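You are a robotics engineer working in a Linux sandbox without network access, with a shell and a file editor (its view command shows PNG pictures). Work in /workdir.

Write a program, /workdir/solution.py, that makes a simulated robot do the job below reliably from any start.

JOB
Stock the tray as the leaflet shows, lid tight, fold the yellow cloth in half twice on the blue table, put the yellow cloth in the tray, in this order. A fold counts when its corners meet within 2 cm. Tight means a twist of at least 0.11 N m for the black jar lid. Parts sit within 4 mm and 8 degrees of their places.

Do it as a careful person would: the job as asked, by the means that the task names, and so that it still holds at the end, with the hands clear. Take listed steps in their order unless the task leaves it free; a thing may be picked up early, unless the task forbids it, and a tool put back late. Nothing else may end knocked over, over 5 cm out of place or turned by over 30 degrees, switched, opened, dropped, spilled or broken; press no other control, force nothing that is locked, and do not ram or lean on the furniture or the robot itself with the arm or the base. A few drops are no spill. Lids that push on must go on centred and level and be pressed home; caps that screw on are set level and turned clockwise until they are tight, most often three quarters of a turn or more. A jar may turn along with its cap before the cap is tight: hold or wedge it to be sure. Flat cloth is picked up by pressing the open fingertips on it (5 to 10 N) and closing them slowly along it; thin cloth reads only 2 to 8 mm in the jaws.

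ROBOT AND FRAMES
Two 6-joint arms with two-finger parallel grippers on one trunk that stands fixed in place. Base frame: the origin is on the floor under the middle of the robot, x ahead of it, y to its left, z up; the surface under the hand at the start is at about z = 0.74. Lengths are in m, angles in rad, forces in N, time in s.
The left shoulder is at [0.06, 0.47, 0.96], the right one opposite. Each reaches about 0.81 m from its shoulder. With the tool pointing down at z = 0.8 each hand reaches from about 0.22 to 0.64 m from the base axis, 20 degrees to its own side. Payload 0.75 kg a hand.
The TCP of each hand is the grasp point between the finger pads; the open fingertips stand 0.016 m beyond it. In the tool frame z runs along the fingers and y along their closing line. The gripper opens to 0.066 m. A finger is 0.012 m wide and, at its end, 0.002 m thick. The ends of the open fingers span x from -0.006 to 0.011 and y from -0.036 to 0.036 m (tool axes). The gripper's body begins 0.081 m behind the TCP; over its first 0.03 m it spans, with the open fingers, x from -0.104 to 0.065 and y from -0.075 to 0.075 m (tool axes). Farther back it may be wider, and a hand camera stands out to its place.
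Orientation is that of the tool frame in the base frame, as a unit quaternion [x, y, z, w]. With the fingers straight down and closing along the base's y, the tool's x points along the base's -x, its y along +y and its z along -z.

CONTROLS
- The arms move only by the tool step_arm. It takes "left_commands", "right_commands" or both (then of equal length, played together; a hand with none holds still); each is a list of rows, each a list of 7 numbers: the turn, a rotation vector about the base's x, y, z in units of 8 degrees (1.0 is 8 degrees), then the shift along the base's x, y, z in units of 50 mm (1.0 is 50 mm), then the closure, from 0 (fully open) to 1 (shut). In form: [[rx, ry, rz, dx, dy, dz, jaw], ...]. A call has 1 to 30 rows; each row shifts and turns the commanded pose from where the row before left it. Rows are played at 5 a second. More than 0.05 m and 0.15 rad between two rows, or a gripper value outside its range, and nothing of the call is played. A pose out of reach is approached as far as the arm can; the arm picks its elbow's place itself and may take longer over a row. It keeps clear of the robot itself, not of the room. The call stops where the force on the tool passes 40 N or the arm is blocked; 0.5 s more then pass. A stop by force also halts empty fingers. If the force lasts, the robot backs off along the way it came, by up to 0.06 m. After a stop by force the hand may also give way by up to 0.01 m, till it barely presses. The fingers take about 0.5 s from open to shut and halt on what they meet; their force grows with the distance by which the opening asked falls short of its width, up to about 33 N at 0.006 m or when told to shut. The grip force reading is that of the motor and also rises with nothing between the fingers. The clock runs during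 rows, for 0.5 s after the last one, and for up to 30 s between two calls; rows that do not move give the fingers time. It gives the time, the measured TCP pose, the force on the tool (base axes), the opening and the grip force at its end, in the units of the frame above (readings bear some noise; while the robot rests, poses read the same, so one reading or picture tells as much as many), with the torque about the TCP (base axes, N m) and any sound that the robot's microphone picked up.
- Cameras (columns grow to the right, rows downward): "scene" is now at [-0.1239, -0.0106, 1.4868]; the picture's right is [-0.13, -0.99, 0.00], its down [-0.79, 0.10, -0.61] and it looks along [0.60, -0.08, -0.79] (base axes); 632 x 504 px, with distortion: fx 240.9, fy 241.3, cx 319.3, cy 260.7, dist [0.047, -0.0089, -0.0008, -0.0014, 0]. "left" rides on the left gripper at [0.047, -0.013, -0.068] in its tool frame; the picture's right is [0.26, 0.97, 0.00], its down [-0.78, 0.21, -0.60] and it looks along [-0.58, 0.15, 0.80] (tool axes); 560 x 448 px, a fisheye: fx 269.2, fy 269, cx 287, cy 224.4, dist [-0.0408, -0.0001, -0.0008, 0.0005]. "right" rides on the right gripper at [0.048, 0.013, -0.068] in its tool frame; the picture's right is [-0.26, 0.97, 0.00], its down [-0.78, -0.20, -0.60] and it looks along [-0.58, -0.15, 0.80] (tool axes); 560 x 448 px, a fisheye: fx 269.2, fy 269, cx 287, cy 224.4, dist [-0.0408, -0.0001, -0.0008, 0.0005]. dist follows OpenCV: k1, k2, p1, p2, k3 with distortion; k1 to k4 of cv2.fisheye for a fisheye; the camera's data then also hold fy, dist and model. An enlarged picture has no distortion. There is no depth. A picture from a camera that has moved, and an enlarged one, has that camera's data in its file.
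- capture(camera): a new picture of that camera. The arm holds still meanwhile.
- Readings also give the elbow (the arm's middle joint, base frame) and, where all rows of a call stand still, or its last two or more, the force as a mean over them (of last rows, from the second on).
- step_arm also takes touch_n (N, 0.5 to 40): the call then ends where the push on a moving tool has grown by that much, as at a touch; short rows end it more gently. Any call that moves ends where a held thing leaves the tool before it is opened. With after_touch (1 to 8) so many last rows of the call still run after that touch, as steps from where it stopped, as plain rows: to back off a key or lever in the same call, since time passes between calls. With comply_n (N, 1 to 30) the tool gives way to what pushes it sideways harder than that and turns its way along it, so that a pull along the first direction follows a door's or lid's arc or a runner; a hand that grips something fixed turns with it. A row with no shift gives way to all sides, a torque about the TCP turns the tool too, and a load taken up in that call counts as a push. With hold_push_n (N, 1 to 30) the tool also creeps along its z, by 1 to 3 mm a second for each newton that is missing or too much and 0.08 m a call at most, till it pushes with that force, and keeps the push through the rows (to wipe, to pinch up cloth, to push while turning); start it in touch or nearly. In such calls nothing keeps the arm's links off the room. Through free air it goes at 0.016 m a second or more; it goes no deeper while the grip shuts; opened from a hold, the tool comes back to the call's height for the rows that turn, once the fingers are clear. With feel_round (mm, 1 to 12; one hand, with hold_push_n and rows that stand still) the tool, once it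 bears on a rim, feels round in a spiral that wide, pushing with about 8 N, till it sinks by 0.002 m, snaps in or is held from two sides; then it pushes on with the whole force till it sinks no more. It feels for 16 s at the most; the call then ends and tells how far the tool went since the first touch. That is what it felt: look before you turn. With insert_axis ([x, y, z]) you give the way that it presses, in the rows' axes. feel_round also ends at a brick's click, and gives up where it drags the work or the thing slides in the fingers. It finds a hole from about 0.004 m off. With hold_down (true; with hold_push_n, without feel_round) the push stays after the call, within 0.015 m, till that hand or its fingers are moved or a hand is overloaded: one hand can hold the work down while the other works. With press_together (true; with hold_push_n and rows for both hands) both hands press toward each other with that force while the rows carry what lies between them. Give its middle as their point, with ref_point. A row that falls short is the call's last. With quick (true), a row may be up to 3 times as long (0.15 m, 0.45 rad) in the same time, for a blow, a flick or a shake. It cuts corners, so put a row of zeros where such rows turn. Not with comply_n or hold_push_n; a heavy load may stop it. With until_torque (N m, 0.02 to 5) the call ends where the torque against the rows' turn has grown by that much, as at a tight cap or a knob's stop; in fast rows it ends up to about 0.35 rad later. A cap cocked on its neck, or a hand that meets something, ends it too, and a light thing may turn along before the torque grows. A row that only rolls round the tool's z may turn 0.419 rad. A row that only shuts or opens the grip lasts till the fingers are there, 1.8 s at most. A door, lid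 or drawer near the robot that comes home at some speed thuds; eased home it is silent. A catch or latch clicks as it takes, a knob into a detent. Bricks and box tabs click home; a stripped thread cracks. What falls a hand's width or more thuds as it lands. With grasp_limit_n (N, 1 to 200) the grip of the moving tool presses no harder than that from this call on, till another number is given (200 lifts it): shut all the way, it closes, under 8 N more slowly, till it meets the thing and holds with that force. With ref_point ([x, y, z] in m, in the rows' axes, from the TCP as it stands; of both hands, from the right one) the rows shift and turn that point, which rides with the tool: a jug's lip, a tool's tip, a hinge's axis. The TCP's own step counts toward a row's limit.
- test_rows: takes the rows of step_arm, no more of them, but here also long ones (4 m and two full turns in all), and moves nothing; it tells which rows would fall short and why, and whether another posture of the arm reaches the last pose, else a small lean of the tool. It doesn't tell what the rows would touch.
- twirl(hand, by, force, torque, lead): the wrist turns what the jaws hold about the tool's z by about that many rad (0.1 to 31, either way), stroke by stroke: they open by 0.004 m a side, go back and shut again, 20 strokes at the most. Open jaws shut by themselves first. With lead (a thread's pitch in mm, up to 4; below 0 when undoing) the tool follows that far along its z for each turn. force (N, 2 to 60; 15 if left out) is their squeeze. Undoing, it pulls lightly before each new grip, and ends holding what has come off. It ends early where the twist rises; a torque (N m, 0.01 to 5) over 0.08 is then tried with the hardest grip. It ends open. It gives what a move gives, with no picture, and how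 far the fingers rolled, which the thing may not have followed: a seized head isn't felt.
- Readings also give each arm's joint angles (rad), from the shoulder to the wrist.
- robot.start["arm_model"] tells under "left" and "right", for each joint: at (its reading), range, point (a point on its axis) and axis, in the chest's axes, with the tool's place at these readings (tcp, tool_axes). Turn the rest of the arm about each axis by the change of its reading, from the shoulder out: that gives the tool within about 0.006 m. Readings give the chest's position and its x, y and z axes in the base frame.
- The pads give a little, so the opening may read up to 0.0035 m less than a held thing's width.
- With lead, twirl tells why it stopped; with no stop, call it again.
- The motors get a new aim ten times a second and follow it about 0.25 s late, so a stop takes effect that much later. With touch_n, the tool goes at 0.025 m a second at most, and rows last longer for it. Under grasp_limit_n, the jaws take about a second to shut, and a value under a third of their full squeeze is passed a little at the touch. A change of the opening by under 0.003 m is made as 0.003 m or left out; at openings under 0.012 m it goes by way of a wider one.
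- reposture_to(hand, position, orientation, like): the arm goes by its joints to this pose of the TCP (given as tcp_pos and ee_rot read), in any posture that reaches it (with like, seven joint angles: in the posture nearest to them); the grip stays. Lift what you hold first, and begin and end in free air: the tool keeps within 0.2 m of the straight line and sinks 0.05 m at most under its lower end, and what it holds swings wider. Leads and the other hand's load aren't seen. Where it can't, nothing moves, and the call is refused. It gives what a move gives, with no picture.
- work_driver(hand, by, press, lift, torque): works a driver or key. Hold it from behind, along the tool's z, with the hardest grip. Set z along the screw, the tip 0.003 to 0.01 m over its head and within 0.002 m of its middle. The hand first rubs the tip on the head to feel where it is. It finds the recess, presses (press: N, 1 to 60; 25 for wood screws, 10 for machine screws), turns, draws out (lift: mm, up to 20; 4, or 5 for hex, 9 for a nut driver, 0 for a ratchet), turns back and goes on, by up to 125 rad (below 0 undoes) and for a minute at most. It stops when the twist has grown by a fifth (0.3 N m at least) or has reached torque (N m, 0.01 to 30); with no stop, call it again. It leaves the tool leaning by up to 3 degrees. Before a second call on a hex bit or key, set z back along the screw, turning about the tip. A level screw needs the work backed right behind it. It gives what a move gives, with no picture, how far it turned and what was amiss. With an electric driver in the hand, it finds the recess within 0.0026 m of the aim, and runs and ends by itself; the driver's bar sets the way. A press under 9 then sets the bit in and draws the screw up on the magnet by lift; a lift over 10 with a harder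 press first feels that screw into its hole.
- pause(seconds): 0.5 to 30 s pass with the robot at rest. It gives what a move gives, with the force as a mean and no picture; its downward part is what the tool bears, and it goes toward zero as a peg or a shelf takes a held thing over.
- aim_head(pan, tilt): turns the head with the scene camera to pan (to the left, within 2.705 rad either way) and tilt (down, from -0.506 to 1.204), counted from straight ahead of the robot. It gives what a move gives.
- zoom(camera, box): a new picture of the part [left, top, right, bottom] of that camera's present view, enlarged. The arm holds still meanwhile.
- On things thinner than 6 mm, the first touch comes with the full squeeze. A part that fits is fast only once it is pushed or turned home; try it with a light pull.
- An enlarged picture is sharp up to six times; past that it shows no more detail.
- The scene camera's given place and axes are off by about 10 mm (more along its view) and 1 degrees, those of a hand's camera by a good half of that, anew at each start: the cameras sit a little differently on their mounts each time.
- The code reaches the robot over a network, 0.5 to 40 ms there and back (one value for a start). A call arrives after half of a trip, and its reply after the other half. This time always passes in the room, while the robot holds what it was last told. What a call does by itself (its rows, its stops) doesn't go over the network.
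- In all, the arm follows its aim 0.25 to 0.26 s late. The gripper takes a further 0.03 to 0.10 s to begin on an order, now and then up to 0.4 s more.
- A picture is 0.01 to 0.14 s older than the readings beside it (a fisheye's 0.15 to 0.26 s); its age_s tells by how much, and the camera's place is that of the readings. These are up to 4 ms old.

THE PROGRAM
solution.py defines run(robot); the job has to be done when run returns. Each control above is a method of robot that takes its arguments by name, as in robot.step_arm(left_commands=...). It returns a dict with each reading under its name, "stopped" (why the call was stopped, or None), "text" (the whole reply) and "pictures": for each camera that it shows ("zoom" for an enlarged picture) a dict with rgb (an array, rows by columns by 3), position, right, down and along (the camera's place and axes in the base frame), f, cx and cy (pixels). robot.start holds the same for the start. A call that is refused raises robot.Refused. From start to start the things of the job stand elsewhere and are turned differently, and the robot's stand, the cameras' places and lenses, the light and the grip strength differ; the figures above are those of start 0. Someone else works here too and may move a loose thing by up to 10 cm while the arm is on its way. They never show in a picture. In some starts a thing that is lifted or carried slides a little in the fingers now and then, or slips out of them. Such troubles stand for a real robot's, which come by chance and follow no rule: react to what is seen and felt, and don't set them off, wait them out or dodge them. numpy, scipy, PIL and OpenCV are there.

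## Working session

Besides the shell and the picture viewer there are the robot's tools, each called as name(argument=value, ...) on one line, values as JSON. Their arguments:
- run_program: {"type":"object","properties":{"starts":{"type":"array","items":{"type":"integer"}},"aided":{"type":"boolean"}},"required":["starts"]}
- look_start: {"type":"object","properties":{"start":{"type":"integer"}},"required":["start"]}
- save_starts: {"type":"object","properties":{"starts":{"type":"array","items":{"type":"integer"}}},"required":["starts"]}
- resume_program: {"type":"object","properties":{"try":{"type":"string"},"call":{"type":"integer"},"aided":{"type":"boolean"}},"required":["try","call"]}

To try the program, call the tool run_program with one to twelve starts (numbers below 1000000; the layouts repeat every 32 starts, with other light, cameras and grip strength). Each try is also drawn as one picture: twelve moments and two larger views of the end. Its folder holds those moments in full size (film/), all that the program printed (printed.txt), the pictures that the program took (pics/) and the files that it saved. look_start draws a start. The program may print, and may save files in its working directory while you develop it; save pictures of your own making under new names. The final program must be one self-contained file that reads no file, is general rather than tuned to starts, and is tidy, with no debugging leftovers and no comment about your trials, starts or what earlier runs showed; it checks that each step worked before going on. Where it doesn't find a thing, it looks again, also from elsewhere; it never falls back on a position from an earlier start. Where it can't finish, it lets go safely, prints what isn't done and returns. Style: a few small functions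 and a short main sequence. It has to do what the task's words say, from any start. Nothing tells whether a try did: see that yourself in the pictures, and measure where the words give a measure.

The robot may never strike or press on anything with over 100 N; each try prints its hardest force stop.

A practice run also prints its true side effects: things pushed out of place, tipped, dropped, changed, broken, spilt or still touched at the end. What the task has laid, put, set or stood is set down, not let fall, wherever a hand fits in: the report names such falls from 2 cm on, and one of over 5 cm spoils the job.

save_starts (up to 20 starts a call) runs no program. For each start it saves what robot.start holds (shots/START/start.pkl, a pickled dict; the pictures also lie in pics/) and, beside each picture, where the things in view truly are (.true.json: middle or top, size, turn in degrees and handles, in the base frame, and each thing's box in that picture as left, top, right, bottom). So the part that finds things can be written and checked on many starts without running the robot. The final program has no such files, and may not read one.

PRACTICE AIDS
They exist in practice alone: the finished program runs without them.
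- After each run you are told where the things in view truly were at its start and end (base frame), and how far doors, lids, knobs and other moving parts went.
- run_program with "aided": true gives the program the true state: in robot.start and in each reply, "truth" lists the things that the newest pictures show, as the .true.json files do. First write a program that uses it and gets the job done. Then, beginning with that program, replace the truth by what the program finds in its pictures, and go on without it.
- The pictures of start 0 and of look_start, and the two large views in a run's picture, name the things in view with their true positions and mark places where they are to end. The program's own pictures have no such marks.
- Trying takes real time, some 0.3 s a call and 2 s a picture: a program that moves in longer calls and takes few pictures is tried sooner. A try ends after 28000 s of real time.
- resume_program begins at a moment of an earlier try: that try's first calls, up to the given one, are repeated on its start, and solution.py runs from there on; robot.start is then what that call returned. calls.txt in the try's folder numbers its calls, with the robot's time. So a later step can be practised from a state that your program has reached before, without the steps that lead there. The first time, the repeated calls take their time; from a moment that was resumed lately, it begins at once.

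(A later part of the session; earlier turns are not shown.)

```bash
cd /workdir && cat src/80_cloth.py && cat src/30_arm.py
```

```text
# ---------------------------------------------------------------- seeing the cloth

SIDE, THICK = 0.32, 0.002  # of the square cloth
INSET = 0.011  # how far from a corner its edge is pinched

Spot = namedtuple("Spot", "at out layers rim")  # a place on the rim, the way out from there, and the rim round it
End = namedtuple("End", "pose width flaw")  # x points out of the middle of a square end; how far it is from square
Tip = namedtuple("Tip", "at sides doubt")  # the doubt is under 1.5 for a true corner lying flat


class Outline:
    """The cloth's outline on the table in one picture."""

    def __init__(self, bench, view, centre=(0.53, 0.1), radius=0.46, layers=1):
        grid = plane_grid(np.subtract(centre[:2], radius), np.add(centre[:2], radius), 0.001, TABLE + THICK * layers)
        pixels = view.project(grid)
        rgb = sample(view.smooth, pixels)
        yellow = (rgb[..., 0] + rgb[..., 1] - 2 * rgb[..., 2]) / (rgb.sum(-1) + 15) > 0.17
        shown = view.contains(pixels) & bench.on_table(grid, 0.002) & ~bench.tray.covers(grid - (0.012, 0, 0), 0.014)
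        yellow = cv2.morphologyEx(np.uint8(yellow & shown & (rgb.sum(-1) > 75)), cv2.MORPH_OPEN, np.ones((2, 2)), anchor=(0, 0))
        rims = cv2.findContours(largest(yellow > 0), cv2.RETR_EXTERNAL, cv2.CHAIN_APPROX_NONE)[0]
        if not rims or len(rims[0]) < 100:
            raise Trouble("the cloth was not found")
        j, i = rims[0][:, 0].T
        self.share, self.centre = cv2.contourArea(rims[0]) / 1e6 / SIDE ** 2, grid[i, j].mean(0)
        free = cv2.erode(np.uint8(shown), np.ones((5, 5)), borderValue=0)[i, j] & ~view.hidden(grid[i, j])
        along = np.cumsum(np.r_[0, length(np.diff(cv2.blur(grid[i, j], (1, 5)), axis=0))])
        even = np.searchsorted(along, np.arange(0, along[-1], 0.001))
        self.points, self.free, self.view, self.layers = grid[i, j][even], free[even] > 0, view, layers

    def tips(self):
        """The outline's pointed places."""
        points = self.points
        before, after = np.roll(points, 12, 0) - points, np.roll(points, -12, 0) - points
        sharp = (unit(before) * unit(after)).sum(1)
        peaks = sharp == np.max([np.roll(sharp, k) for k in range(-10, 11)], 0)
        for k in np.flatnonzero(peaks & (sharp > -0.7) & (np.cross(before, after)[:, 2] < 0)):
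            arms = [(k + way * np.arange(4, 24)) % len(points) for way in (1, -1)]
            if self.free[np.concatenate(arms)].all():
                middles = np.array([points[arm].mean(0) for arm in arms])
                sides = unit([np.linspace(-1, 1, len(arm)) @ (points[arm] - points[k]) for arm in arms])
                bent = max(np.cross(points[arm] - middle, side)[:, 2].std() for arm, middle, side in zip(arms, middles, sides))
                meet = middles[0] + sides[0] * np.linalg.lstsq(sides.T * [1, -1], middles[1] - middles[0], rcond=None)[0][0]
                blunt, angle = length(points - meet).min(), np.degrees(np.arccos(np.clip(sides[0] @ sides[1], -1, 1)))
                at = meet if blunt < 0.003 else points[k]
                doubt = max(blunt + 2 * bent - 0.003, 0) / 0.002 + abs(angle - 90) / 10 + self.creases(at, sides)
                yield Tip(at, sides, doubt)

    def creases(self, at, sides):
        """How strongly shadows of folds or other layers show just inside a tip."""
        patch = at + plane_grid((0.004, 0.004), (0.036, 0.036), 0.001, 0)[..., :2] @ sides
        shade = np.log(blur(sample(self.view.rgb, self.view.project(patch))[..., :2].sum(-1), 1.5) + 1)
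        return np.clip((np.percentile(np.hypot(*np.gradient(shade)), 95) - 0.01) / 0.015, 0, 2.5)

    def spot(self, at, out, around=0.045):
        return Spot(at, out, self.layers, self.points[length(self.points - at) < around][::round(around / 0.015)])

    def spots(self, tip):
        """The two places beside a tip where the fingers can close along one of its sides."""
        wide = max(abs(np.cross(*tip.sides)[2]), 0.6)
        return [self.spot(tip.at + INSET / wide * edge, -side) for edge, side in (tip.sides, tip.sides[::-1])]

    def on_end(self, end, side, inset):
        """The place on a square end this far from its left (1) or right (-1) corner, as seen from outside."""
        return self.spot(apply(end.pose, (0, side * (inset - end.width / 2), 0)), end.pose[:3, 0])

    def beside(self, tip, far):
        """The two places on the rim this far from a tip."""
        k = length(self.points - tip.at).argmin()
        runs = [self.points[(k + round(way * far * 1000) + np.array([-15, 0, 15])) % len(self.points)] for way in (1, -1)]
        return [self.spot(at, unit(np.cross(after - before, UP))) for before, at, after in runs]

    def bulge(self, start, end):
        """How far the rim keeps from the straight line between two of its places."""
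        return cKDTree(self.points).query(np.linspace(start, end, 12)[2:-2])[0].max()

    def shift_of(self, spot):
        """How far the rim round a spot has to be shifted to lie on this outline, and how well it then does."""
        shifts = plane_grid((-0.03, -0.03), (0.03, 0.03), 0.001, 0).reshape(-1, 3)
        rim = spot.rim[self.view.contains(self.view.project(spot.rim))]
        misses = np.minimum(cKDTree(self.points).query(rim + shifts[:, None])[0], 0.006).mean(1)
        best = (misses + 0.02 * length(shifts)).argmin()
        return shifts[best], misses[best]

    def end(self, out, depth=0.1):
        """The best fit of a square end that faces about this way."""
        fits = []
        for turn in np.radians(bearing(out) + np.arange(-40, 40.1, 0.5)):
            x, y, _ = apply(frame(turn=-turn * UP), self.points).T
            x, y = x[x > x.max() - depth], y[x > x.max() - depth]
            front, left, right = (np.median(v[v > v.max() - 0.015]) for v in (x, y, -y))
            misses = np.abs([x - front, y - left, y + right]).min(0)
            pose = frame(turn=turn * UP) @ frame((front, (left - right) / 2, self.centre[2]))
            fits.append((np.minimum(misses, 0.008).mean(), pose, left + right))
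        _, pose, width = min(fits, key=lambda fit: fit[0])
        edge = apply(pose, np.linspace(-0.5, 0.5, 30)[:, None] * (0, width, 0))
        return End(pose, width, cKDTree(self.points).query(edge)[0].max())


def see_cloth(bench, layers=1):
    return Outline(bench, bench.look(bench.spot(0.2, 0.3), 0.33), layers=layers)


# ---------------------------------------------------------------- arms

OPEN = 0.066
WRIST, REACH = (0, 0, -0.2), 0.594  # the wrist in tool axes, and how far from the shoulder it may go
PINCH = np.array([0.002, 0, 0.01])  # where in tool axes the fingers take hold
BODY = np.array([(-0.12, 0, -0.081), (0.068, 0, -0.058), (0, 0.078, -0.08), (0, -0.078, -0.08)])  # its corners
JOINTS = [0, 1, 3, 4, 5, 6]
SLACK = np.array([1.5, 13, 5, 2, 2.5, 1.5]) * 1e-3  # how far friction lets each joint trail its aim (rad)
# spread of an arm's errors: joint zeros, place and turn of its base, place and turn of its camera
ARM_SPREAD = np.r_[0.03, 0.02, 0.02, 0.08, 0.04, 0.05, [0.004] * 3, [0.01] * 3, [0.006] * 3, [0.008] * 3]


def hand_distance(points, width):
    """Rough distance of points (tool axes) from a gripper that is open by `width`."""
    x, y, z = np.moveaxis(points, -1, 0)
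    y, back = np.abs(y), 0.016 - z
    out = y - width / 2

    def box(x0, x1, half, z0, z1):
        return np.max([x0 - x, x - x1, y - half, z0 - z, z - z1], 0)

    fingers = np.max([-back, back - 0.1, -out, 0.9 * (out - np.minimum(0.003 + 0.48 * back, 0.04)),
                      -x - 0.006 - 0.2 * back, 0.9 * (x - np.minimum(0.007 + 0.45 * back, 0.035))], 0)
    return np.min([fingers, box(-0.035, 0.04, 0.078, -0.25, -0.08), box(0.035, 0.068, 0.028, -0.1, -0.058),
                   box(-0.12, 0, 0.026, -0.15, -0.081)], 0)


class Arm:
    """One arm: its calibrated kinematics and its moves. All poses are true poses, not readings."""

    def __init__(self, robot, side):
        self.robot, self.side = robot, side
        model = robot.start["arm_model"][side]
        chest = np.array(robot.start["chest position"])
        self.zero = np.array(model["at"])[JOINTS]
        self.pivots = np.array(model["point"])[JOINTS] + chest
        self.axes = unit(np.array(model["axis"])[JOINTS])
        self.home = frame(model["tcp"] + chest, Rotation.from_matrix(np.array(model["tool_axes"]).T).as_rotvec())
        self.shoulder = self.pivots[1]
        self.sign = np.sign(self.shoulder[1])
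        self.limits = np.array(model["range"])[JOINTS] + [0.04, -0.04]
        self.limits[2, 0] = 0.6  # never quite stretched out
        self.error = np.zeros(len(ARM_SPREAD))
        self.camera = inv(self.read_pose(robot.start)) @ stated_pose(robot.start["pictures"][side])
        self.reply, self.closure, self.drive = robot.start, 0.0, np.zeros(6)

    def read_pose(self, reply):
        return frame(reply[self.side + "_tcp_pos"], Rotation.from_quat(reply[self.side + "_ee_rot"]).as_rotvec())

    def chain(self, q):
        """Nominal tool pose and Jacobian at the joint angles q."""
        pose, pivots, axes = np.eye(4), [], []
        for pivot, axis, angle in zip(self.pivots, self.axes, q - self.zero):
            pivots.append(apply(pose, pivot))
            axes.append(pose[:3, :3] @ axis)
            link = frame(turn=axis * angle)
            link[:3, 3] = pivot - link[:3, :3] @ pivot
            pose = pose @ link
        pose = pose @ self.home
        return pose, np.vstack([np.cross(axes, pose[:3, 3] - np.array(pivots)).T, np.transpose(axes)])

    def base(self, error):
        return frame(self.shoulder + error[6:9], error[9:12]) @ frame(-self.shoulder)

    def correction(self, q, error):
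        """What turns a pose read at the joint angles q into the true one."""
        return self.base(error) @ self.chain(q + error[:6])[0] @ inv(self.chain(q)[0])

    def camera_correction(self, q, error):
        read = self.chain(q)[0]
        mount = nudged(self.camera, error[12:]) @ inv(self.camera)
        return self.correction(q, error) @ read @ mount @ inv(read)

    @property
    def q(self):
        return np.array(self.reply[self.side + "_joint angles"])[JOINTS]

    @property
    def pose(self):
        return self.correction(self.q, self.error) @ self.read_pose(self.reply)

    @property
    def width(self):
        return self.reply[self.side + "_grip_width"]

    @property
    def force(self):
        return np.array(self.reply[self.side + "_ft_force"])

    def pose_at(self, q):
        return self.base(self.error) @ self.chain(q + self.error[:6])[0]

    def joints_for(self, pose, q=None):
        """Joint readings at which the tool has this pose, searched from q, and whether it gets there."""
        pose = inv(self.base(self.error)) @ pose
        if q is None:
            wrist, sense = apply(pose, WRIST) - self.shoulder, self.axes[0, 2]
            elbow = 0.2 + 2 * np.arccos(min(length(wrist) / 0.606, 0.99))
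            shoulder = 1.47 - elbow / 2 - np.arcsin(wrist[2] / length(wrist))
            q = np.array([np.radians(bearing(wrist)) * sense, shoulder, elbow, 0, 0, 0])
            q[3:] = Rotation.from_rotvec(turn_of(inv(self.chain(q)[0]) @ pose)).as_euler("ZYZ") * [sense, 1, sense]
        else:
            q = q + self.error[:6]
        for _ in range(20):
            now, jacobian = self.chain(q)
            miss = gap(now, pose)
            if length(miss) < 1e-5:
                break
            step = np.linalg.solve(jacobian.T @ jacobian + 1e-5 * np.eye(6), jacobian.T @ miss)
            q = q + step * min(1, 0.4 / np.abs(step).max())
        return q - self.error[:6], length(miss) < 1e-3

    def stretch(self, pose):
        return length(apply(pose, WRIST) - self.shoulder)

    def strain(self, pose):
        """How awkward this pose is for the arm: 0 at ease, infinite out of reach."""
        if not 0.22 < self.stretch(pose) < REACH:
            return np.inf
        q, found = self.joints_for(pose)
        if not found or q[4] < 0.25 or np.any(q < self.limits[:, 0]) or np.any(q > self.limits[:, 1]):
            return np.inf
        return max(self.stretch(pose) - 0.55, 0) * 25 + max(0.6 - q[4], 0) * 3 + (q[3] / 2) ** 2 + (q[5] / 2.5) ** 2

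    def within_reach(self, pose):
        out = apply(pose, WRIST) - self.shoulder
        level = length(out[:2])
        return shifted(pose, -np.r_[out[:2], 0] / level * max(level - np.sqrt((REACH - 0.002) ** 2 - out[2] ** 2), 0))

    def swing(self, start, end):
        """Poses on the way from start to end when the joints turn evenly."""
        a, b = self.joints_for(start, self.q)[0], self.joints_for(end)[0]
        way = gap(start, end)
        count = int(max(length(way[:3]) / 0.04, np.abs(b - a).max() / 0.13, length(way[3:]) / 0.13)) + 1
        return [self.pose_at(a + (b - a) * k / count) for k in range(count + 1)]

    def aim(self, q):
        """The commanded pose that holds the joints at q against sag and friction."""
        sag = np.array([0, -0.012 - 0.016 * np.sin(q[1] + 0.2), -0.01, 0, 0.002, 0])
        return self.chain(q + sag + SLACK * self.drive)[0]

    def rows(self, poses, counts):
        """Rows that take the tool through these poses, with so many rows for each."""
        true, q, rows = self.pose, self.joints_for(self.pose, self.q)[0], []
        aim = self.aim(q)
        for pose, count in zip(poses, counts):
            for k in range(1, count + 1):
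                before, q = q, self.joints_for(nudged(true, gap(true, pose) * k / count), q)[0]
                self.drive = np.where(np.abs(q - before) > 0.001, np.sign(q - before), self.drive)
                step, aim = gap(aim, self.aim(q)), self.aim(q)
                parts = int(max(length(step[:3]) / 0.049, length(step[3:]) / 0.145)) + 1
                rows += [np.r_[step[3:] / np.radians(8), step[:3] / 0.05] / parts] * parts
            true = pose
        return [[*map(float, row), self.closure] for row in rows]

    def counts(self, poses, speed):
        """How many rows each leg through the poses takes at this speed."""
        ways = [gap(start, end) for start, end in zip([self.pose, *poses], poses)]
        return [int(max(length(way[:3]) * 5, length(way[3:]) * 1.6) / speed) + 1 for way in ways]

    def play(self, rows, **options):
        return play_both({self: rows}, **options)

    def rest(self, count=1):
        return [[0.0] * 6 + [self.closure]] * count

    def move(self, *poses, speed=0.2, **options):
        """Go through the poses in straight lines; gives why the move was stopped, if it was."""
        stopped = self.play(self.rows(poses, self.counts(poses, speed)), **options)
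        trace("move", self.side, np.round(poses[-1][:3, 3], 4), np.round(gap(poses[-1], self.pose) * ([1e3] * 3 + [57] * 3), 1), self.force, self.width, stopped or "")  #DEV
        return stopped

    def lower(self, pose):
        """Go down to the pose in shrinking steps that correct sideways; gives whether nothing halted the hand."""
        stalls = 0
        while (height := self.pose[2, 3] - pose[2, 3]) > 0.0012 and stalls < 3:
            down = min(height, max(height / 2, 0.004), 0.015)
            stopped = self.move(raised(pose, height - down), speed=0.08)
            stalls = 3 if stopped else (stalls + 1) * (self.pose[2, 3] - pose[2, 3] > height - 0.3 * down)
        return height < 0.004

    def way(self, direction):
        """A true direction in the axes of the rows."""
        q = self.joints_for(shifted(self.pose, 0.005 * direction), self.q)[0]
        return unit(gap(self.chain(self.joints_for(self.pose, self.q)[0])[0], self.chain(q)[0])[:3])

    def nudge(self, shift):
        """One plain row for a small true shift."""
        return [0.0, 0.0, 0.0, *map(float, self.way(unit(shift)) * length(shift) / 0.05), self.closure]

    def press(self, force, rows=None, **options):
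        """Bear down with this force, at rest or through the rows."""
        stopped = self.play(rows or self.rest(5), hold_push_n=force, insert_axis=self.way(-UP).tolist(), **options)
        trace("press", self.side, np.round(self.pose[:3, 3], 4), self.force, self.reply[self.side + "_ft_torque"], self.width, (stopped or "")[:70])  #DEV
        self.drive[1] = 1
        return stopped

    def ease(self):
        """Take the push away again, without lifting."""
        for _ in range(4):
            if self.force[2] > 5:
                self.play([self.nudge(UP * min(self.force[2] - 2, 15) / 1000)])

    def grip(self, width, wait=4, **options):
        self.closure = float(np.clip(1 - width / OPEN, 0, 1))
        self.play(self.rest(wait), **options)
        return self.width

    def look(self, box=None):
        self.play(self.rest())
        q = self.q
        if box is None:
            picture = self.robot.capture(camera=self.side)["pictures"][self.side]
        else:
            picture = self.robot.zoom(camera=self.side, box=box)["pictures"]["zoom"]
        view = View(picture, self.camera_correction(q, self.error), self.pose, self.width)
        view.q = q
        return view


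def play_both(rows, **options):
    """Play each arm's rows at once; gives why they were stopped, if they were."""
    most = max(map(len, rows.values()))
    for i in range(0, most, 30):
        reply = next(iter(rows)).robot.step_arm(**options, **{
            arm.side + "_commands": (rows[arm] + arm.rest(most))[i:min(i + 30, most)] for arm in rows})
        for arm in rows:
            arm.reply = reply
        if reply["stopped"]:
            break
    return reply["stopped"]


def together(paths, speed=0.2, **options):
    """Take both hands through their poses at once; `paths` gives equally many for each arm."""
    counts = np.max([arm.counts(poses, speed) for arm, poses in paths.items()], 0)
    stopped = play_both({arm: arm.rows(poses, counts) for arm, poses in paths.items()}, **options)
    for arm, poses in paths.items(): trace("move2", arm.side, np.round(poses[-1][:3, 3], 4), np.round(gap(poses[-1], arm.pose) * ([1e3] * 3 + [57] * 3), 1), arm.force, arm.width, stopped or "")  #DEV
    return stopped
```

```bash
cd /workdir && cat src/60_bench.py src/70_stock.py
```

```text
# ---------------------------------------------------------------- the bench: calibration and map

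LEAFLET_UP = np.array([0.55, 0, 1])  # the slope of the leaflet's face
TRUNK = (0.175, 0.835)  # x of the front and z of the top of the deck between the arms


def looking(wrist, target, heading):
    """Tool pose with the wrist at a given place and the hand camera turned to the target."""
    pose = tool(wrist, heading)
    for _ in range(3):
        have, want = pose[:3, :3] @ unit((-0.35, 0, 0.94)), unit(target - apply(pose, (0.047, 0, 0.132)))
        pose = nudged(pose, np.r_[0, 0, 0, np.cross(have, want)])
    return pose @ frame((0, 0, 0.2))


class Bench:
    """The robot at its table: both arms, the head camera and the tray, in one calibrated frame."""

    # wrist places and headings from which each hand camera looks at the tray to calibrate its arm
    SIGHTS = {"right": [((0.23, -0.40, 1.12), 10), ((0.23, -0.16, 1.04), 10), ((0.23, -0.16, 1.04), 90),
                        ((0.50, -0.18, 1.06), 90), ((0.50, -0.18, 1.11), -60), ((0.51, -0.40, 1.06), -30)],
              "left": [((0.30, 0.20, 1.14), 10), ((0.21, -0.05, 1.06), 10), ((0.21, -0.06, 1.02), -95),
                       ((0.39, 0.02, 1.06), -125), ((0.46, 0.10, 1.06), 10), ((0.48, 0.20, 1.06), -40)]}

    def __init__(self, robot):
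        self.robot = robot
        self.left, self.right = self.arms = Arm(robot, "left"), Arm(robot, "right")
        self.head, self.correction, self.tray = None, np.eye(4), None
        self.bounds, self.desk, self.leaflet, self.heap = None, None, None, np.zeros((0, 3))
        self.parts = make_parts()
        self.loose = list(self.parts)

    def park(self, *arms):
        """Take the hands up and aside, out of the head camera's way."""
        for arm in arms or self.arms:
            home = tool((0.3, 0.45 * arm.sign, 1.06))
            if length(gap(arm.pose, home)) > 0.05:
                arm.move(raised(arm.pose, max(TABLE + 0.17 - arm.pose[2, 3], 0)), home, speed=0.24)

    def look(self, centre=None, radius=0.1):
        """A head picture: the whole view, or enlarged to a ball of this radius."""
        if centre is None:
            self.head = self.robot.capture(camera="scene")["pictures"]["scene"]
            return View(self.head, self.correction)
        whole = View(self.head, self.correction)
        size = np.array(whole.rgb.shape[1::-1])
        depth = (centre - whole.eye) @ whole.pose[:3, 2]
        half = size * np.clip(self.head["f"] * radius / depth / size[1], 1 / 14, 0.49)
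        middle = np.clip(whole.project(centre), half, size - half)
        box = [int(round(v)) for v in np.r_[middle - half, middle + half]]
        return View(self.robot.zoom(camera="scene", box=box)["pictures"]["zoom"], self.correction)

    def find_tray(self):
        """Find the tray, and by it the true pose of the head camera over the table."""
        for pan, tilt in ((0.0, 0.88), (-0.35, 0.8), (0.35, 0.95)):
            self.robot.aim_head(pan=pan, tilt=tilt)
            self.tray = Tray(rough_tray(self.look()))
            view = self.look(self.tray.pose[:3, 3], 0.19)
            x, share = fit_shape([view], self.tray, lambda x: [view.pose @ inv(nudged(view.pose, x)) @ self.tray.pose],
                                 [0.03] * 6, reaches=(24, 12, 8, 5, 3, 2))
            trace("head", np.round(x * ([1e3] * 3 + [57] * 3), 1), share)  #DEV
            if share[0] > 0.5:
                self.correction = nudged(view.pose, x) @ inv(view.pose)
                return
        raise Trouble("the tray was not found")

    def track_tray(self):
        """Follow the tray if it has been moved; gives the picture of it."""
        for attempt in range(2):
            start = rough_tray(self.look()) if attempt else self.tray.pose
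            view = self.look(start[:3, 3], 0.19)
            x, share = fit_shape([view], self.tray, lambda x: [nudged(start, np.r_[x[:2], 0, 0, 0, x[2]])],
                                 [0.02, 0.02, 0.05], reaches=(12, 8, 5, 3, 2))
            move = nudged(start, np.r_[x[:2], 0, 0, 0, x[2]]) @ inv(self.tray.pose)
            trace("tray", share, np.round(x * 1000, 1))  #DEV
            if share[0] > 0.45:
                if length(apply(move, self.tray.hole("stick")) - self.tray.hole("stick")) > 0.002:
                    for thing in [self.tray] + [part for part in self.parts if part not in self.loose]:
                        thing.pose = move @ thing.pose
                break
        return view

    def calibrate(self):
        """Fit the arms' errors and the tray's place to hand pictures of the tray."""
        views, first = [], self.tray.pose
        for arm in self.arms:
            for wrist, heading in self.SIGHTS[arm.side]:
                arm.move(looking(wrist, apply(first, (0.03, 0, 0.02)), heading), speed=0.24)
                views.append((arm, arm.look()))
            self.park(arm)
        self.fit(views)

    def fit(self, views):
        first = self.tray.pose

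        def parts(x):
            return {self.left: x[:18], self.right: x[18:36]}, nudged(first, np.r_[x[36:38], 0, 0, 0, x[38]])

        def place(x):
            errors, tray = parts(x)
            return [inv(arm.camera_correction(view.q, errors[arm])) @ tray for arm, view in views]

        x, shares = fit_shape([view for _, view in views], self.tray, place, np.r_[ARM_SPREAD, ARM_SPREAD, 0.02, 0.02, 0.03],
                              reaches=(45, 30, 20, 12, 8, 5, 3, 2))
        errors, self.tray.pose = parts(x)
        self.left.error, self.right.error = errors[self.left], errors[self.right]
        self.correction = self.tray.pose @ inv(first) @ self.correction
        trace("calibrated", np.round(shares, 2), self.tray.pose[:3, 3], np.degrees(turn_of(self.tray.pose)))  #DEV
        for arm in self.arms: trace(arm.side, np.round(np.degrees(arm.error[:6]), 2), np.round(arm.error[6:] * 1000, 1))  #DEV
        if np.median(shares.reshape(2, -1), 1).min() < 0.55:
            raise Trouble("the hand cameras could not make out the tray")

    def map_table(self):
        """Find the blue table's bounds and the face of the leaflet that stands on it."""
        view, grid = self.look(), plane_grid((0.1, -0.8), (1.1, 0.8), 0.005, TABLE)
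        pixels = view.project(grid)
        blue = (sample(view.likeness("table"), pixels) > 0.3) & view.contains(pixels)
        blue = grid[largest(blue) > 0]
        self.bounds = ConvexHull(blue[:, :2]).equations
        along = frame(turn=np.radians(wrapped(4 * cv2.minAreaRect(np.float32(blue[:, :2]))[2]) / 4) * UP)
        self.desk = along @ frame((np.percentile(apply(inv(along), blue)[:, 0], 0.5), 0, TABLE))
        trace("desk", self.desk[:3, 3], np.degrees(turn_of(self.desk)[2]))  #DEV
        view = self.look(apply(self.tray.pose, (0.2, 0.2, 0.05)), 0.25)
        places = plane_grid(*apply(self.tray.pose, [(0.1, 0, 0), (0.3, 0.5, 0)])[:, :2], 0.005, TABLE).reshape(-1, 3)
        white, along = view.likeness("white"), np.linspace(0.01, 0.1, 8)[:, None]
        face = np.r_[along * (0, -2, 0) + 0.006 * LEAFLET_UP, along * LEAFLET_UP + (0, -0.006, 0)]
        beside = np.r_[along * (0, -2, 0) - (0.008, 0, 0), along * LEAFLET_UP + (0, 0.008, 0)]
        best = (-np.inf, None)
        for turn in (frame(turn=np.radians(yaw) * UP) for yaw in range(-12, 13, 2)):
            on, off = (sample(white, view.project(places[:, None] + apply(turn, p))).mean(1) for p in (face, beside))
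            best = max(best, ((on - off).max(), shifted(turn, places[(on - off).argmax()])), key=lambda b: b[0])
        trace("leaflet", best[0], best[1][:3, 3], np.degrees(turn_of(best[1])[2]))  #DEV
        self.leaflet = apply(best[1], [(0, -y, 0) + z * LEAFLET_UP for y in np.linspace(0, 0.42, 29)
                                       for z in np.linspace(0, 0.265, 20)])

    def on_table(self, points, margin=0.0):
        return (np.asarray(points)[..., :2] @ self.bounds[:, :2].T + self.bounds[:, 2]).max(-1) < -margin

    def spot(self, x, y, z=0.0):
        """The place x behind the table's near edge, y to the left of the tray and z over the table."""
        return apply(self.desk, (x, y + apply(inv(self.desk), self.tray.surface(0.02))[:, 1].max(), z))

    def table_places(self, step, margin=0.0):
        """Places on the table that the tray and the leaflet leave free."""
        places = plane_grid((0.15, -0.6), (0.85, 0.7), step, TABLE).reshape(-1, 3)
        places = places[self.on_table(places, margin) & ~self.tray.covers(places, margin)]
        return places[cKDTree(self.leaflet[:, :2]).query(places[:, :2])[0] > 0.012 + margin]

    def overlook(self):
        """Pictures of the table and the tray, the head's first, each with the places to search in it."""
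        self.park()
        tray_view = self.track_tray()
        on_table, on_tray = self.table_places(0.004, 0.004), self.tray.surface(0.004)
        yield self.look(apply(self.tray.pose, (0.05, 0.33, 0.02)), 0.36), on_table
        yield tray_view, on_tray[on_tray[:, 2] < TABLE + 0.01]
        yield tray_view, on_tray[on_tray[:, 2] > TABLE + 0.01]
        for arm, y in ((self.left, 0.4), (self.right, 0.15), (self.left, 0.2)):
            target = apply(self.tray.pose, (0, y, 0))
            self.travel(arm, looking(target + 0.38 * UP + 0.12 * unit(arm.shoulder - target), target,
                                     bearing(target - arm.shoulder)))
            view = arm.look()
            self.park(arm)
            yield view, on_table

    def survey(self, wanted):
        """Map the cloth and the loose parts anew, looking from elsewhere too until the wanted part is found."""
        for i, (view, places) in enumerate(self.overlook()):
            if i == 0:
                grid = plane_grid((0.15, -0.6), (0.85, 0.7), 0.01, TABLE + 0.01)
                cloth = (sample(view.likeness("cloth"), view.project(grid)) > 0.3) & self.on_table(grid)
                depth = cv2.distanceTransform(largest(cloth & ~self.tray.covers(grid, 0.03)), cv2.DIST_L2, 3)
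                self.heap = (grid + np.minimum(0.012 * depth, 0.055)[..., None] * UP)[depth > 0]
            for part in self.loose if i == 0 else [wanted]:
                pose = part.search(view, places)
                part.pose = part.pose if pose is None and part is not wanted else pose
            if wanted.pose is not None:
                return
        raise Trouble(f"the {wanted.name} was not found")

    def obstacles(self, but=None):
        parts = [apply(part.pose, part.surface()[0]) for part in self.parts if part is not but and part.pose is not None]
        return np.concatenate([self.tray.surface(), self.leaflet, self.heap, *parts])

    def travel(self, arm, goal, load=None):
        """Go to the goal over whatever is in the way. `load` is a carried part and its pose in the tool."""
        things = self.obstacles(load and load[0])
        tree = cKDTree(things)
        carried = apply(load[1], load[0].surface(0.01)[0]) if load else np.zeros((1, 3))
        start, level = arm.pose, max(arm.pose[2, 3], goal[2, 3])
        for lift in np.arange(0, 0.25, 0.02):
            ends = [arm.within_reach(raised(pose, level + lift - pose[2, 3])) for pose in (start, goal)]
            way = arm.swing(*ends)
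            if all(clearance(pose, arm.width, things) > 0.015 and tree.query(apply(pose, carried))[0].min() > 0.018
                   and pose[2, 3] > level - 0.02 for pose in way):
                break
        return arm.move(*way, goal, speed=0.24)


def clearance(pose, width, things):
    """How far the hand is from these points, and its body from the table and the robot's trunk."""
    x, _, z = apply(pose, BODY).T
    body = min(z.min() - TABLE, np.maximum(x - TRUNK[0], z - TRUNK[1]).min()) - 0.008
    return min(hand_distance(apply(inv(pose), things), width).min(), body)


# ---------------------------------------------------------------- stocking the tray

DEPTH = 0.02  # of the holes
LID_RESTS = 0.047  # how high on the jar the loose lid rests
PLAY = 0.016  # how much wider than a part the fingers open


def opening(part, play=PLAY):
    return min(2 * part.girth(part.grip) + play, OPEN)


def effort(arm, pose, width, things):
    """The cost of working at this pose: infinite where the arm cannot get or the hand does not fit."""
    if arm.stretch(pose) > REACH:
        return np.inf
    room = min(clearance(raised(pose, up), width, things) for up in (0, 0.03))
    if room < 0.003:
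        return np.inf
    return arm.strain(pose) + 0.1 * arm.strain(arm.within_reach(raised(pose, 0.06))) + 0.01 / min(room, 0.02)


def holds(part, pose):
    """Ways to take the part at this pose: (lean, tool pose) for the fingers round its gripping height."""
    if pose[2, 2] > 0.5:
        ways = [(lean, heading) for lean in (0, 10, 20, 30, 36, 42) for heading in range(0, 360, 15)]
    else:
        ways = [(lean, bearing(pose[:3, 2]) + flip) for lean in (-40, -35, -28, -20, 0, 15, 30, 50) for flip in (0, 180)]
    return [(lean, tool(apply(pose, UP * part.grip), heading, lean) @ frame(-PINCH)) for lean, heading in ways]


def best_placing(arm, part, held, goals, things):
    """The cheapest of the goal poses for a part with this pose in the tool: (cost, tool pose)."""
    poses = [goal @ inv(held) for goal in goals]
    return min(((effort(arm, pose, opening(part, 0.008), things), pose) for pose in poses), key=lambda p: p[0])


def best_move(bench, arm, part, pose, goals):
    """The cheapest way for an arm to take the part at `pose` to one of the goals: (cost, tool pose to take it)."""
    things, best, placings = bench.obstacles(part), (np.inf, None), {}
    for lean, hand in holds(part, pose):
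        cost = effort(arm, hand, opening(part), things) + abs(lean) / 15
        if cost < best[0]:
            key = lean if pose[2, 2] > 0.5 else hand.tobytes()
            if key not in placings:
                placings[key] = best_placing(arm, part, inv(hand) @ pose, goals, things)[0]
            best = min(best, (cost + placings[key], hand), key=lambda b: b[0])
    return best


def spins(pose):
    return [pose @ frame(turn=np.radians(spin) * UP) for spin in range(0, 360, 15)]


def seat(bench, part):
    """The part's pose when it is in its place."""
    if part.name == "lid":
        return frame(bench.tray.hole("jar") + (LID_RESTS - DEPTH) * UP)
    return frame(bench.tray.hole(part.name) - DEPTH * UP)


def resting(part, spot, heading=None):
    stance = part.stance(heading)
    return shifted(stance, spot - apply(stance, UP * part.height / 2) * [1, 1, 0])


def plan(bench, part):
    """Arm, tool pose to take the part, and where to set it down on the way; None if it can go to its seat."""
    right, seats = bench.right, spins(seat(bench, part))
    cost, hand = best_move(bench, right, part, part.pose, seats)
    best = (cost, right, hand, None)
    spots = bench.table_places(0.02, 0.05)
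    room = cKDTree(bench.obstacles(part)[:, :2]).query(spots[:, :2])[0]
    far = np.max([length(spots - arm.shoulder) for arm in bench.arms], 0)
    for tried, spot in enumerate(spots[np.argsort(far - 2 * np.minimum(room, 0.07))[:12]]):
        if best[0] < 6 + 2 * tried:
            break
        upright = resting(part, spot)
        stops = [(best_move(bench, right, part, upright, seats)[0] + 2, upright)]
        for heading in range(-135, 181, 45) if part.pose[2, 2] < 0.5 else ():
            pose = resting(part, spot, heading)
            stops.append((2 + min(best_move(bench, right, part, pose, seats)[0],
                                  best_move(bench, right, part, pose, spins(upright))[0] / 4 + stops[0][0]), pose))
        for later, pose in sorted(stops, key=lambda stop: stop[0]):
            for arm in bench.arms if later < best[0] else ():
                now, hand = best_move(bench, arm, part, part.pose, spins(pose))
                best = min(best, (later + now / 4, arm, hand, pose), key=lambda b: b[0])
    trace("cost", cost, best[0])  #DEV
    if best[0] == np.inf:
        raise Trouble(f"no hand can get at the {part.name}")
    return best[1:]


def take(bench, arm, part, hand):
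    """Grip the part, checking by the hand's camera that it is still there; gives its pose in the tool."""
    held = inv(hand) @ part.pose
    top = apply(part.pose, part.surface()[0])[:, 2].max()
    arm.closure = 1 - opening(part) / OPEN
    bench.travel(arm, arm.within_reach(raised(hand, top + 0.04 - hand[2, 3])))
    for height in (0.012, 0):
        pose, share = part.refine([arm.look()], part.pose, reach=0.008)
        trace("take", part.name, round(share, 2), np.round(gap(part.pose, pose)[:3] * 1000, 1), np.round(gap(pose @ inv(held), arm.pose) * 1000, 1))  #DEV
        if share < 0.5 or not arm.lower(raised(pose @ inv(held), height)):
            break
        part.pose = pose
    else:
        held = inv(arm.pose) @ part.pose
        held[1, 3] -= apply(held, UP * part.grip)[1]
        if abs(arm.grip(0, 5) - 2 * part.girth(part.grip) + 0.001) < 0.004:
            return held
    let_go(arm, part)
    return None


def let_go(arm, part):
    arm.grip(opening(part, 0.01))
    arm.move(raised(arm.pose, 0.02), speed=0.08)
    arm.move(arm.within_reach(raised(arm.pose, 0.05)))


def sight_held(bench, arm, part, held):
    """The part's pose in the tool as the hand's and the head's cameras show it now."""
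    hand = arm.pose
    views = [arm.look(), bench.look(apply(hand @ held, UP * part.height / 2), 0.05)]
    views[1].hand, views[1].width = hand, arm.width
    pose, share = part.refine(views, hand @ held, [0.004, 0.001, 0.004, 0.015, 0.15, 0.015], hand)
    trace("held", part.name, round(share, 2), np.round(gap(held, inv(hand) @ pose) * ([1e3] * 3 + [57] * 3), 1))  #DEV
    keep("held", (part.name, pose, [(v.pose, v.hand) for v in views], bench.tray.pose))  #DEV
    return inv(hand) @ pose if share > 0.35 else held


def put(bench, arm, part, held, stop):
    """Carry the part to the stop, or without one to its seat, and lower it there; gives whether it got there."""
    goal = seat(bench, part) if stop is None else stop
    rim = 0 if stop is not None else 0.004 if part.name == "lid" else DEPTH
    hand = best_placing(arm, part, held, spins(goal), bench.obstacles(part))[1]
    arm.move(raised(arm.pose, 0.02), speed=0.1)
    bench.travel(arm, arm.within_reach(raised(hand, rim + 0.035)), (part, held))
    for _ in range(4):
        arm.lower(raised(hand, rim + 0.014))
        if arm.width < part.girth(part.grip):
            return False
        held = sight_held(bench, arm, part, held)
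        hand = min((pose @ inv(held) for pose in spins(goal)), key=lambda pose: length(gap(hand, pose)))
        arm.lower(raised(hand, rim + 0.002))
        if not arm.lower(hand) and rim:
            arm.press(4, feel_round=4)
        part.pose = arm.pose @ held
        trace("put", part.name, np.round(gap(hand, arm.pose) * 1000, 1))  #DEV
        if part.pose[2, 3] - goal[2, 3] < max(rim / 2, 0.004):
            arm.ease()
            return True
        arm.move(raised(hand, rim + 0.025), speed=0.1)
    return False


def stock(bench, part):
    """Bring a part to its place, by way of a free spot if the right hand cannot take it there at once."""
    for _ in range(9):
        bench.survey(part)
        arm, hand, stop = plan(bench, part)
        trace("plan", part.name, arm.side, hand[:3, 3], np.round(hand[:3, 2], 2), None if stop is None else (stop[:3, 3], stop[:3, 2]))  #DEV
        held = take(bench, arm, part, hand)
        if held is None:
            continue
        done = put(bench, arm, part, held, stop)
        let_go(arm, part)
        if done and stop is None:
            part.pose = seat(bench, part)
            bench.loose.remove(part)
            return
    raise Trouble(f"the {part.name} could not be brought to its place")


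def stroke(bench, arm, lid):
    """Tool poses of the longest clockwise turn that the hand can give the lid, leaning as little as it can."""
    things, best = bench.obstacles(lid), []
    for lean in (0, 8, 16, 24, 32):
        poses = []
        for heading in range(170, -180, -10):
            pose = tool(apply(lid.pose, UP * lid.grip), heading, lean) @ frame(-PINCH * [0, 0, 1])
            fits = arm.strain(pose) < np.inf and clearance(pose, OPEN, things) > 0.002
            poses = poses + [pose] if fits else []
            best = max(best, poses, key=len)
        if len(best) > 9:
            break
    return best[max(len(best) // 2 - 9, 0):][:19]


def tighten(bench, lid):
    """Turn the lid stroke by stroke, pressing the jar fast in its hole, until the twist has risen enough."""
    arm, turned, idle = bench.right, 0, None
    while turned < 1500:
        poses = stroke(bench, arm, lid)
        turned += 10 * len(poses)
        if take(bench, arm, lid, poses[0]) is None:
            bench.park()
            bench.track_tray()
            lid.pose = seat(bench, lid)
            continue
        force = 6 if idle is None else 22 if turned < 900 else 27
        arm.press(force)
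        axis = frame(lid.pose[:3, 3])
        turns = [axis @ frame(turn=np.radians(-10 * k) * UP) @ inv(axis) @ arm.pose for k in range(1, len(poses))]
        arm.press(force, arm.rows(turns, [1] * len(turns)) + arm.rest(3), until_torque=0.45)
        twist = arm.reply["right_ft_torque"][2]
        trace("twist", turned, len(poses), twist); report('white tester jar', 'black jar lid')  #DEV
        arm.ease()
        let_go(arm, lid)
        idle = min(twist, 0.08) if idle is None else idle
        if turned > 300 and twist - idle > 0.16:
            return
    raise Trouble("the lid did not get tight")
```

```bash
cd /workdir && cat dev/harness.py exp/cloth4.py exp/stock.py dev/shear.py; cat src/10_geometry.py
```

```text
import pickle, time, os, sys, traceback
np.set_printoptions(precision=4, suppress=True, linewidth=200)
REC = None
def trace(*a):
    if REC: REC.log(*a)
    elif os.environ.get('TRACE'): print(*a)
def keep(name, thing):
    if REC: pickle.dump(thing, open(f'{REC.n:04d}_{name}.pkl', 'wb'))
def draw(name, image):
    if REC: cv2.imwrite(f'{REC.n:04d}_{name}.png', np.uint8(np.clip(image, 0, 255))[..., ::-1])
def truth(name):
    return REC.truth.get(name)
class Rec:
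    def __init__(s, robot):
        global REC
        REC = s; s.truth = {}
        s._r = robot; s.Refused = robot.Refused; s.start = robot.start; s.n = 0; s.t0 = time.time()
        s.f = open('log.pkl', 'wb'); s.txt = open('log.txt', 'w'); s._dump('start', {}, robot.start); s.last = robot.start
    def _dump(s, name, kw, r):
        q = {k: v for k, v in r.items() if k != 'pictures'}
        q['pictures'] = {k: {a: b for a, b in v.items() if a != 'rgb'} for k, v in r.get('pictures', {}).items()}
        for k, v in r.get('pictures', {}).items(): cv2.imwrite(f'p{s.n:04d}_{k}.png', np.asarray(v['rgb'])[..., ::-1], [cv2.IMWRITE_PNG_COMPRESSION, 1])
        for t in r.get('truth', None) or []: s.truth[t['name']] = t
        pickle.dump((s.n, name, kw, q), s.f); s.f.flush()
    def log(s, *a):
        print(f'[{s.n} t={s.last.get("time", 0):.0f}]', *a, file=s.txt, flush=True)
    def __getattr__(s, name):
        fn = getattr(s._r, name)
        def call(**kw):
            r = fn(**kw); s.n += 1; s._dump(name, kw, r)
            if 'time' in r: s.last = r
            return r
        return call

def checkpoint(b, name):
    import copy
    robot = b.robot; b.robot = None
    for a in b.arms: a.robot = None; a.reply = {k: v for k, v in a.reply.items() if k != 'pictures'}
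    head = b.head; b.head = dict(head, rgb=np.zeros(np.shape(head['rgb']), np.uint8))
    import zlib
    plain = lambda o: dict(o.__dict__)
    state = dict(plain(b), arms=None, left=plain(b.left), right=plain(b.right), tray=b.tray.pose, parts=[p.pose for p in b.parts], loose=[p.name for p in b.loose], truth=REC.truth)
    open(f'{REC.n:04d}_{name}.state', 'wb').write(zlib.compress(pickle.dumps(state)))
    b.robot = robot; b.head = head
    for a in b.arms: a.robot = robot
def restore(robot, blob):
    import zlib, base64
    state = pickle.loads(zlib.decompress(base64.b64decode(blob) if isinstance(blob, str) else blob))
    b = Bench.__new__(Bench); b.__dict__.update(state); b.robot = robot
    if REC: REC.truth = {**state['truth'], **REC.truth}
    for side in ('left', 'right'):
        a = Arm.__new__(Arm); a.__dict__.update(state[side]); a.robot = robot; setattr(b, side, a)
    b.arms = (b.left, b.right); b.tray = Tray(state['tray']); b.parts = make_parts()
    for p, pose in zip(b.parts, state['parts']): p.pose = pose
    b.loose = [p for p in b.parts if p.name in state['loose']]
    return b
def report(*names):
    for n in names or ('white tester jar','black jar lid','tester spray','orange roll-on','massage stick','wooden tray'):
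        t=truth(n)
        if t: trace('truth',{k:v for k,v in t.items() if k not in('box','size','foot_top_z')})
def cloth_truth(arm=None):
    t=truth('yellow cloth')
    if not t: return None
    return np.array(t['own_corners']).round(3).tolist(), t['lies_open']
def gaps():
    c=np.array(truth('yellow cloth')['own_corners']); return [round(1000*length(c[i]-c[j])) for i,j in ((0,1),(1,2),(2,3),(3,0),(0,2),(1,3))]
def snap(b,name,outline=None):
    if not REC: return
    if outline and name=='spread': v=outline.view
    elif name=='end': v=b.look(apply(b.tray.pose,(-0.03,0,0)),0.13)
    elif name in('fold1','fold2','turned','patted'): v=b.look(outline.centre,0.16 if name in('fold1','turned') else 0.11)
    else: v=b.look(b.spot(0.18,0.1 if name!='hang' else -0.1,0.08 if name in('hang','lay') else 0),0.3 if name=='lay' else 0.22)
    t=truth('yellow cloth')
    if name=='spread' and b.robot.last['time']>VARIANT.get('limit',380): raise Trouble('practice time is up')
    trace('snap',name,cloth_truth(),gaps(),[(a.side,fingertips(a).round(3),a.width) for a in b.arms if holding(a)])
    img=np.uint8(v.rgb).copy(); px=lambda p:tuple(int(round(u)) for u in v.project(p))
    if outline and name=='spread':
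        for p in outline.points[::4]: cv2.circle(img,px(p),0,(255,0,255),-1)
        for tip in outline.tips():
            cv2.circle(img,px(tip.at),4,(255,0,0) if tip.doubt<1.5 else (0,0,0),1); cv2.putText(img,f'{tip.doubt:.1f}',px(tip.at-unit(tip.sides.sum(0))*0.015),0,0.5,(255,255,255),1,cv2.LINE_AA)
    for k,c in enumerate(t['own_corners'] if t else []):
        cv2.circle(img,px(c),2,(0,255,0),-1); cv2.putText(img,f'{k}',px(np.add(c,(-0.015,0.0,0))),0,0.55,(0,255,0),1,cv2.LINE_AA)
    cv2.putText(img,f'{REC.n} {name} {t["lies_open"]} {[g for g in gaps() if g<100] if name not in ("spread","lay") else ""}',(3,20),0,0.7,(255,255,255),2,cv2.LINE_AA)
    draw('snap',img)
def clear_table(b):
    b.survey(b.parts[0]); b.heap=b.heap
    for part in sorted([p for p in b.parts if p.pose is not None],key=lambda p:-p.height*(p.pose[2,2]>0.5)):
        things=b.obstacles(part)
        c,arm,hand=min(((effort(a,h,opening(part),things)+abs(l)/15,a,h) for a in b.arms for l,h in holds(part,part.pose)[::2]),key=lambda c:c[0])
        if c==np.inf: continue
        other=b.left if arm is b.right else b.right; b.park(other)
        arm.closure=1-opening(part,0.025)/OPEN
        b.travel(arm,arm.within_reach(raised(hand,0.07))); arm.move(raised(hand,0.02),hand); arm.grip(0,3)
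        arm.move(arm.within_reach(raised(hand,0.12)),tool((b.desk[0,3]-0.045,0.15*arm.sign,0.87),bearing(-hand[:3,0])),speed=0.24); arm.grip(OPEN,2)
        part.pose=None
    b.loose=[]; b.heap=np.zeros((0,3))
def resumed(robot):
    t,call,closure,blob=min(STATES,key=lambda s:abs(s[0]-robot.start['time']))
    robot=Rec(robot); robot.n=call; b=restore(robot,blob)
    for a in b.arms: a.reply=robot.start; a.closure=closure.get(a.side,a.closure)
    return b
VARIANT={'limit':420,'iron':0}
def run(robot):
    robot=Rec(robot); b=Bench(robot); seed=int(robot.start['left_tcp_pos'][0]*1e4)+int(robot.start['right_tcp_pos'][1]*1e4)
    b.park(); b.find_tray(); b.calibrate(); b.map_table(); clear_table(b); b.park()
    checkpoint(b,'clear')
    for attempt in range(8):
        VARIANT['iron']=int(seed%4>0); trace('variant',VARIANT)
        try:
            o=first_fold(b); checkpoint(b,'fold1')
            if VARIANT['iron']: crease(b,o)
            o=turn_strip(b,o); checkpoint(b,'turned'); o=second_fold(b,o); checkpoint(b,'fold2'); o=pat(b,o); checkpoint(b,'patted')
            stow(b,o); b.park(); snap(b,'end'); return
        except Trouble as e:
            print(e); trace('trouble',e); snap(b,'trouble')
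            if robot.last['time']>VARIANT['limit']-100: return
            try: put_down(b)
            except Trouble: pass
def screw_test(b):
    arm,lid=b.right,b.parts[1]
    poses=stroke(b,arm,lid); trace('stroke',len(poses),poses[0][:3,2],poses[-1][:3,2])
    arm.closure=1-opening(lid)/OPEN
    b.travel(arm,raised(poses[0],0.035))
    for k in range(int(60/len(poses))+1):
        arm.lower(poses[0]); arm.grip(0,4)
        arm.press(5 if k==0 else 15)
        for i in range(1,len(poses),3):
            dz=arm.pose[2,3]-poses[0][2,3]
            arm.press(5 if k==0 else 15,arm.rows([raised(p,dz) for p in poses[i:i+3]],speed=0.2)[0])
        b.look(b.tray.hole('jar'),0.05); report('white tester jar','black jar lid')
        arm.grip(opening(lid))
        arm.move(*[raised(p,0.012) for p in poses[::-1]],speed=0.24)
    let_go(arm,lid)
def run(robot):
    robot=Rec(robot); b=Bench(robot)
    b.park(); b.find_tray(); b.calibrate(); b.map_table()
    checkpoint(b,'cal')
    try:
        for p in b.parts:
            stock(b,p); checkpoint(b,p.name)
            if p.name=='lid': screw_test(b)
    except Trouble as e: print(e)
    b.park(); b.look(b.tray.hole('spray'),0.12); report(); checkpoint(b,'end')
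import sys,glob,re,numpy as np
np.set_printoptions(precision=0,suppress=True,linewidth=200)
# shear.py RUN : corner offsets (mm) through the second fold; strip along x
for run in sys.argv[1:]:
  for d in sorted(glob.glob(f'/workdir/runs/{run}_start*'),key=lambda s:int(s.split('start')[1])):
    S=[];var=''
    for l in open(d+'/log.txt'):
        if '] variant' in l: var=l.split('variant')[1].strip(); S=[]
        m=re.match(r'\[(\d+) t=(\d+)\] snap (\w+) \((\[\[.*?\]\]), ([\d.]+)\)',l)
        if not m: continue
        name,c=m.group(3),np.array(eval(m.group(4)))*1000
        w=re.findall(r'\), (0\.\d+)\)',l)
        S.append((name,c,w,int(m.group(1))))
        if name in('trouble','end') and any(s[0]=='turned' for s in S):
            names=[s[0] for s in S]; lay=S[names.index('lay')][1]; f1=S[names.index('turned')]
            top=np.argsort(-lay[:,2])[:2]; bot=[k for k in range(4) if k not in top]
            nt,ft=sorted(top,key=lambda k:f1[1][k,0]); nb,fb=sorted(bot,key=lambda k:f1[1][k,0])
            print(d.split('/')[-1],f1[3],var)
            for s in [s for s in S[names.index('fold1'):] if s[0] not in('creased','held')]:
                c=s[1]; two=max(np.linalg.norm(c[i,:2]-c[j,:2]) for i in range(4) for j in range(4))
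                three=max(np.linalg.norm(c[i]-c[j]) for i in range(4) for j in range(4))
                print(f'   {s[0]:9s} near top-bot',c[nt]-c[nb],' far top-bot',c[ft]-c[fb],' near-far',(c[nt]+c[nb]-c[ft]-c[fb])/2,'2D',round(two) if two<99 else '','3D',round(three) if two<99 else '',s[2])
from collections import namedtuple

import cv2
import numpy as np
from scipy.spatial import ConvexHull, cKDTree
from scipy.spatial.transform import Rotation

TABLE = 0.74  # height of the table top; the arms are calibrated against it
UP = np.array([0.0, 0.0, 1.0])


class Trouble(Exception):
    """A step could not be done."""


# ---------------------------------------------------------------- geometry

def unit(v):
    v = np.asarray(v, float)
    return v / (np.linalg.norm(v, axis=-1, keepdims=True) + 1e-12)


def length(v):
    return np.linalg.norm(v, axis=-1)


def frame(at=(0, 0, 0), turn=(0, 0, 0)):
    """4 x 4 pose from a place and a rotation vector."""
    pose = np.eye(4)
    pose[:3, :3] = cv2.Rodrigues(np.array(turn, float))[0]
    pose[:3, 3] = at
    return pose


def turn_of(pose):
    return Rotation.from_matrix(pose[:3, :3]).as_rotvec()


def apply(pose, points):
    return np.asarray(points, float) @ pose[:3, :3].T + pose[:3, 3]


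def inv(pose):
    return np.linalg.inv(pose)


def shifted(pose, by):
    return frame(by) @ pose


def raised(pose, by):
    return shifted(pose, by * UP)


def nudged(pose, x):
    """The pose shifted by x[:3] and turned about its own origin by x[3:], in base axes."""
    return frame(pose[:3, 3] + x[:3], x[3:]) @ frame(-pose[:3, 3]) @ pose


def gap(start, end):
    """The nudge that takes start to end."""
    return np.r_[end[:3, 3] - start[:3, 3], turn_of(end @ inv(start))]


def tool(at, heading=0.0, lean=0.0):
    """Tool pose whose fingers point down, leaning by `lean` towards `heading` (degrees)."""
    return frame(at, np.radians(heading) * UP) @ frame(turn=(0, np.radians(180 - lean), 0))


def bearing(v):
    return np.degrees(np.arctan2(v[1], v[0]))


def towards(degrees):
    return np.array([np.cos(np.radians(degrees)), np.sin(np.radians(degrees)), 0.0])


def wrapped(degrees):
    return (degrees + 180) % 360 - 180


def solve(residual, x, spread, rounds=3, tolerance=np.inf):
    """Robust Gauss-Newton with a zero-mean prior; gives the solution and its information."""
    x, spread = np.array(x, float), np.asarray(spread, float)
    for _ in range(rounds):
        r = residual(x)
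        slope = np.stack([(residual(x + d) - r) / 1e-4 for d in np.diag(spread * 1e-4)], 1)
        weighted = slope.T / (1 + (r / tolerance) ** 2)
        information = weighted @ slope + np.eye(len(x))
        x -= spread * np.linalg.solve(information, weighted @ r + x / spread)
    return x, information / np.outer(spread, spread)
```

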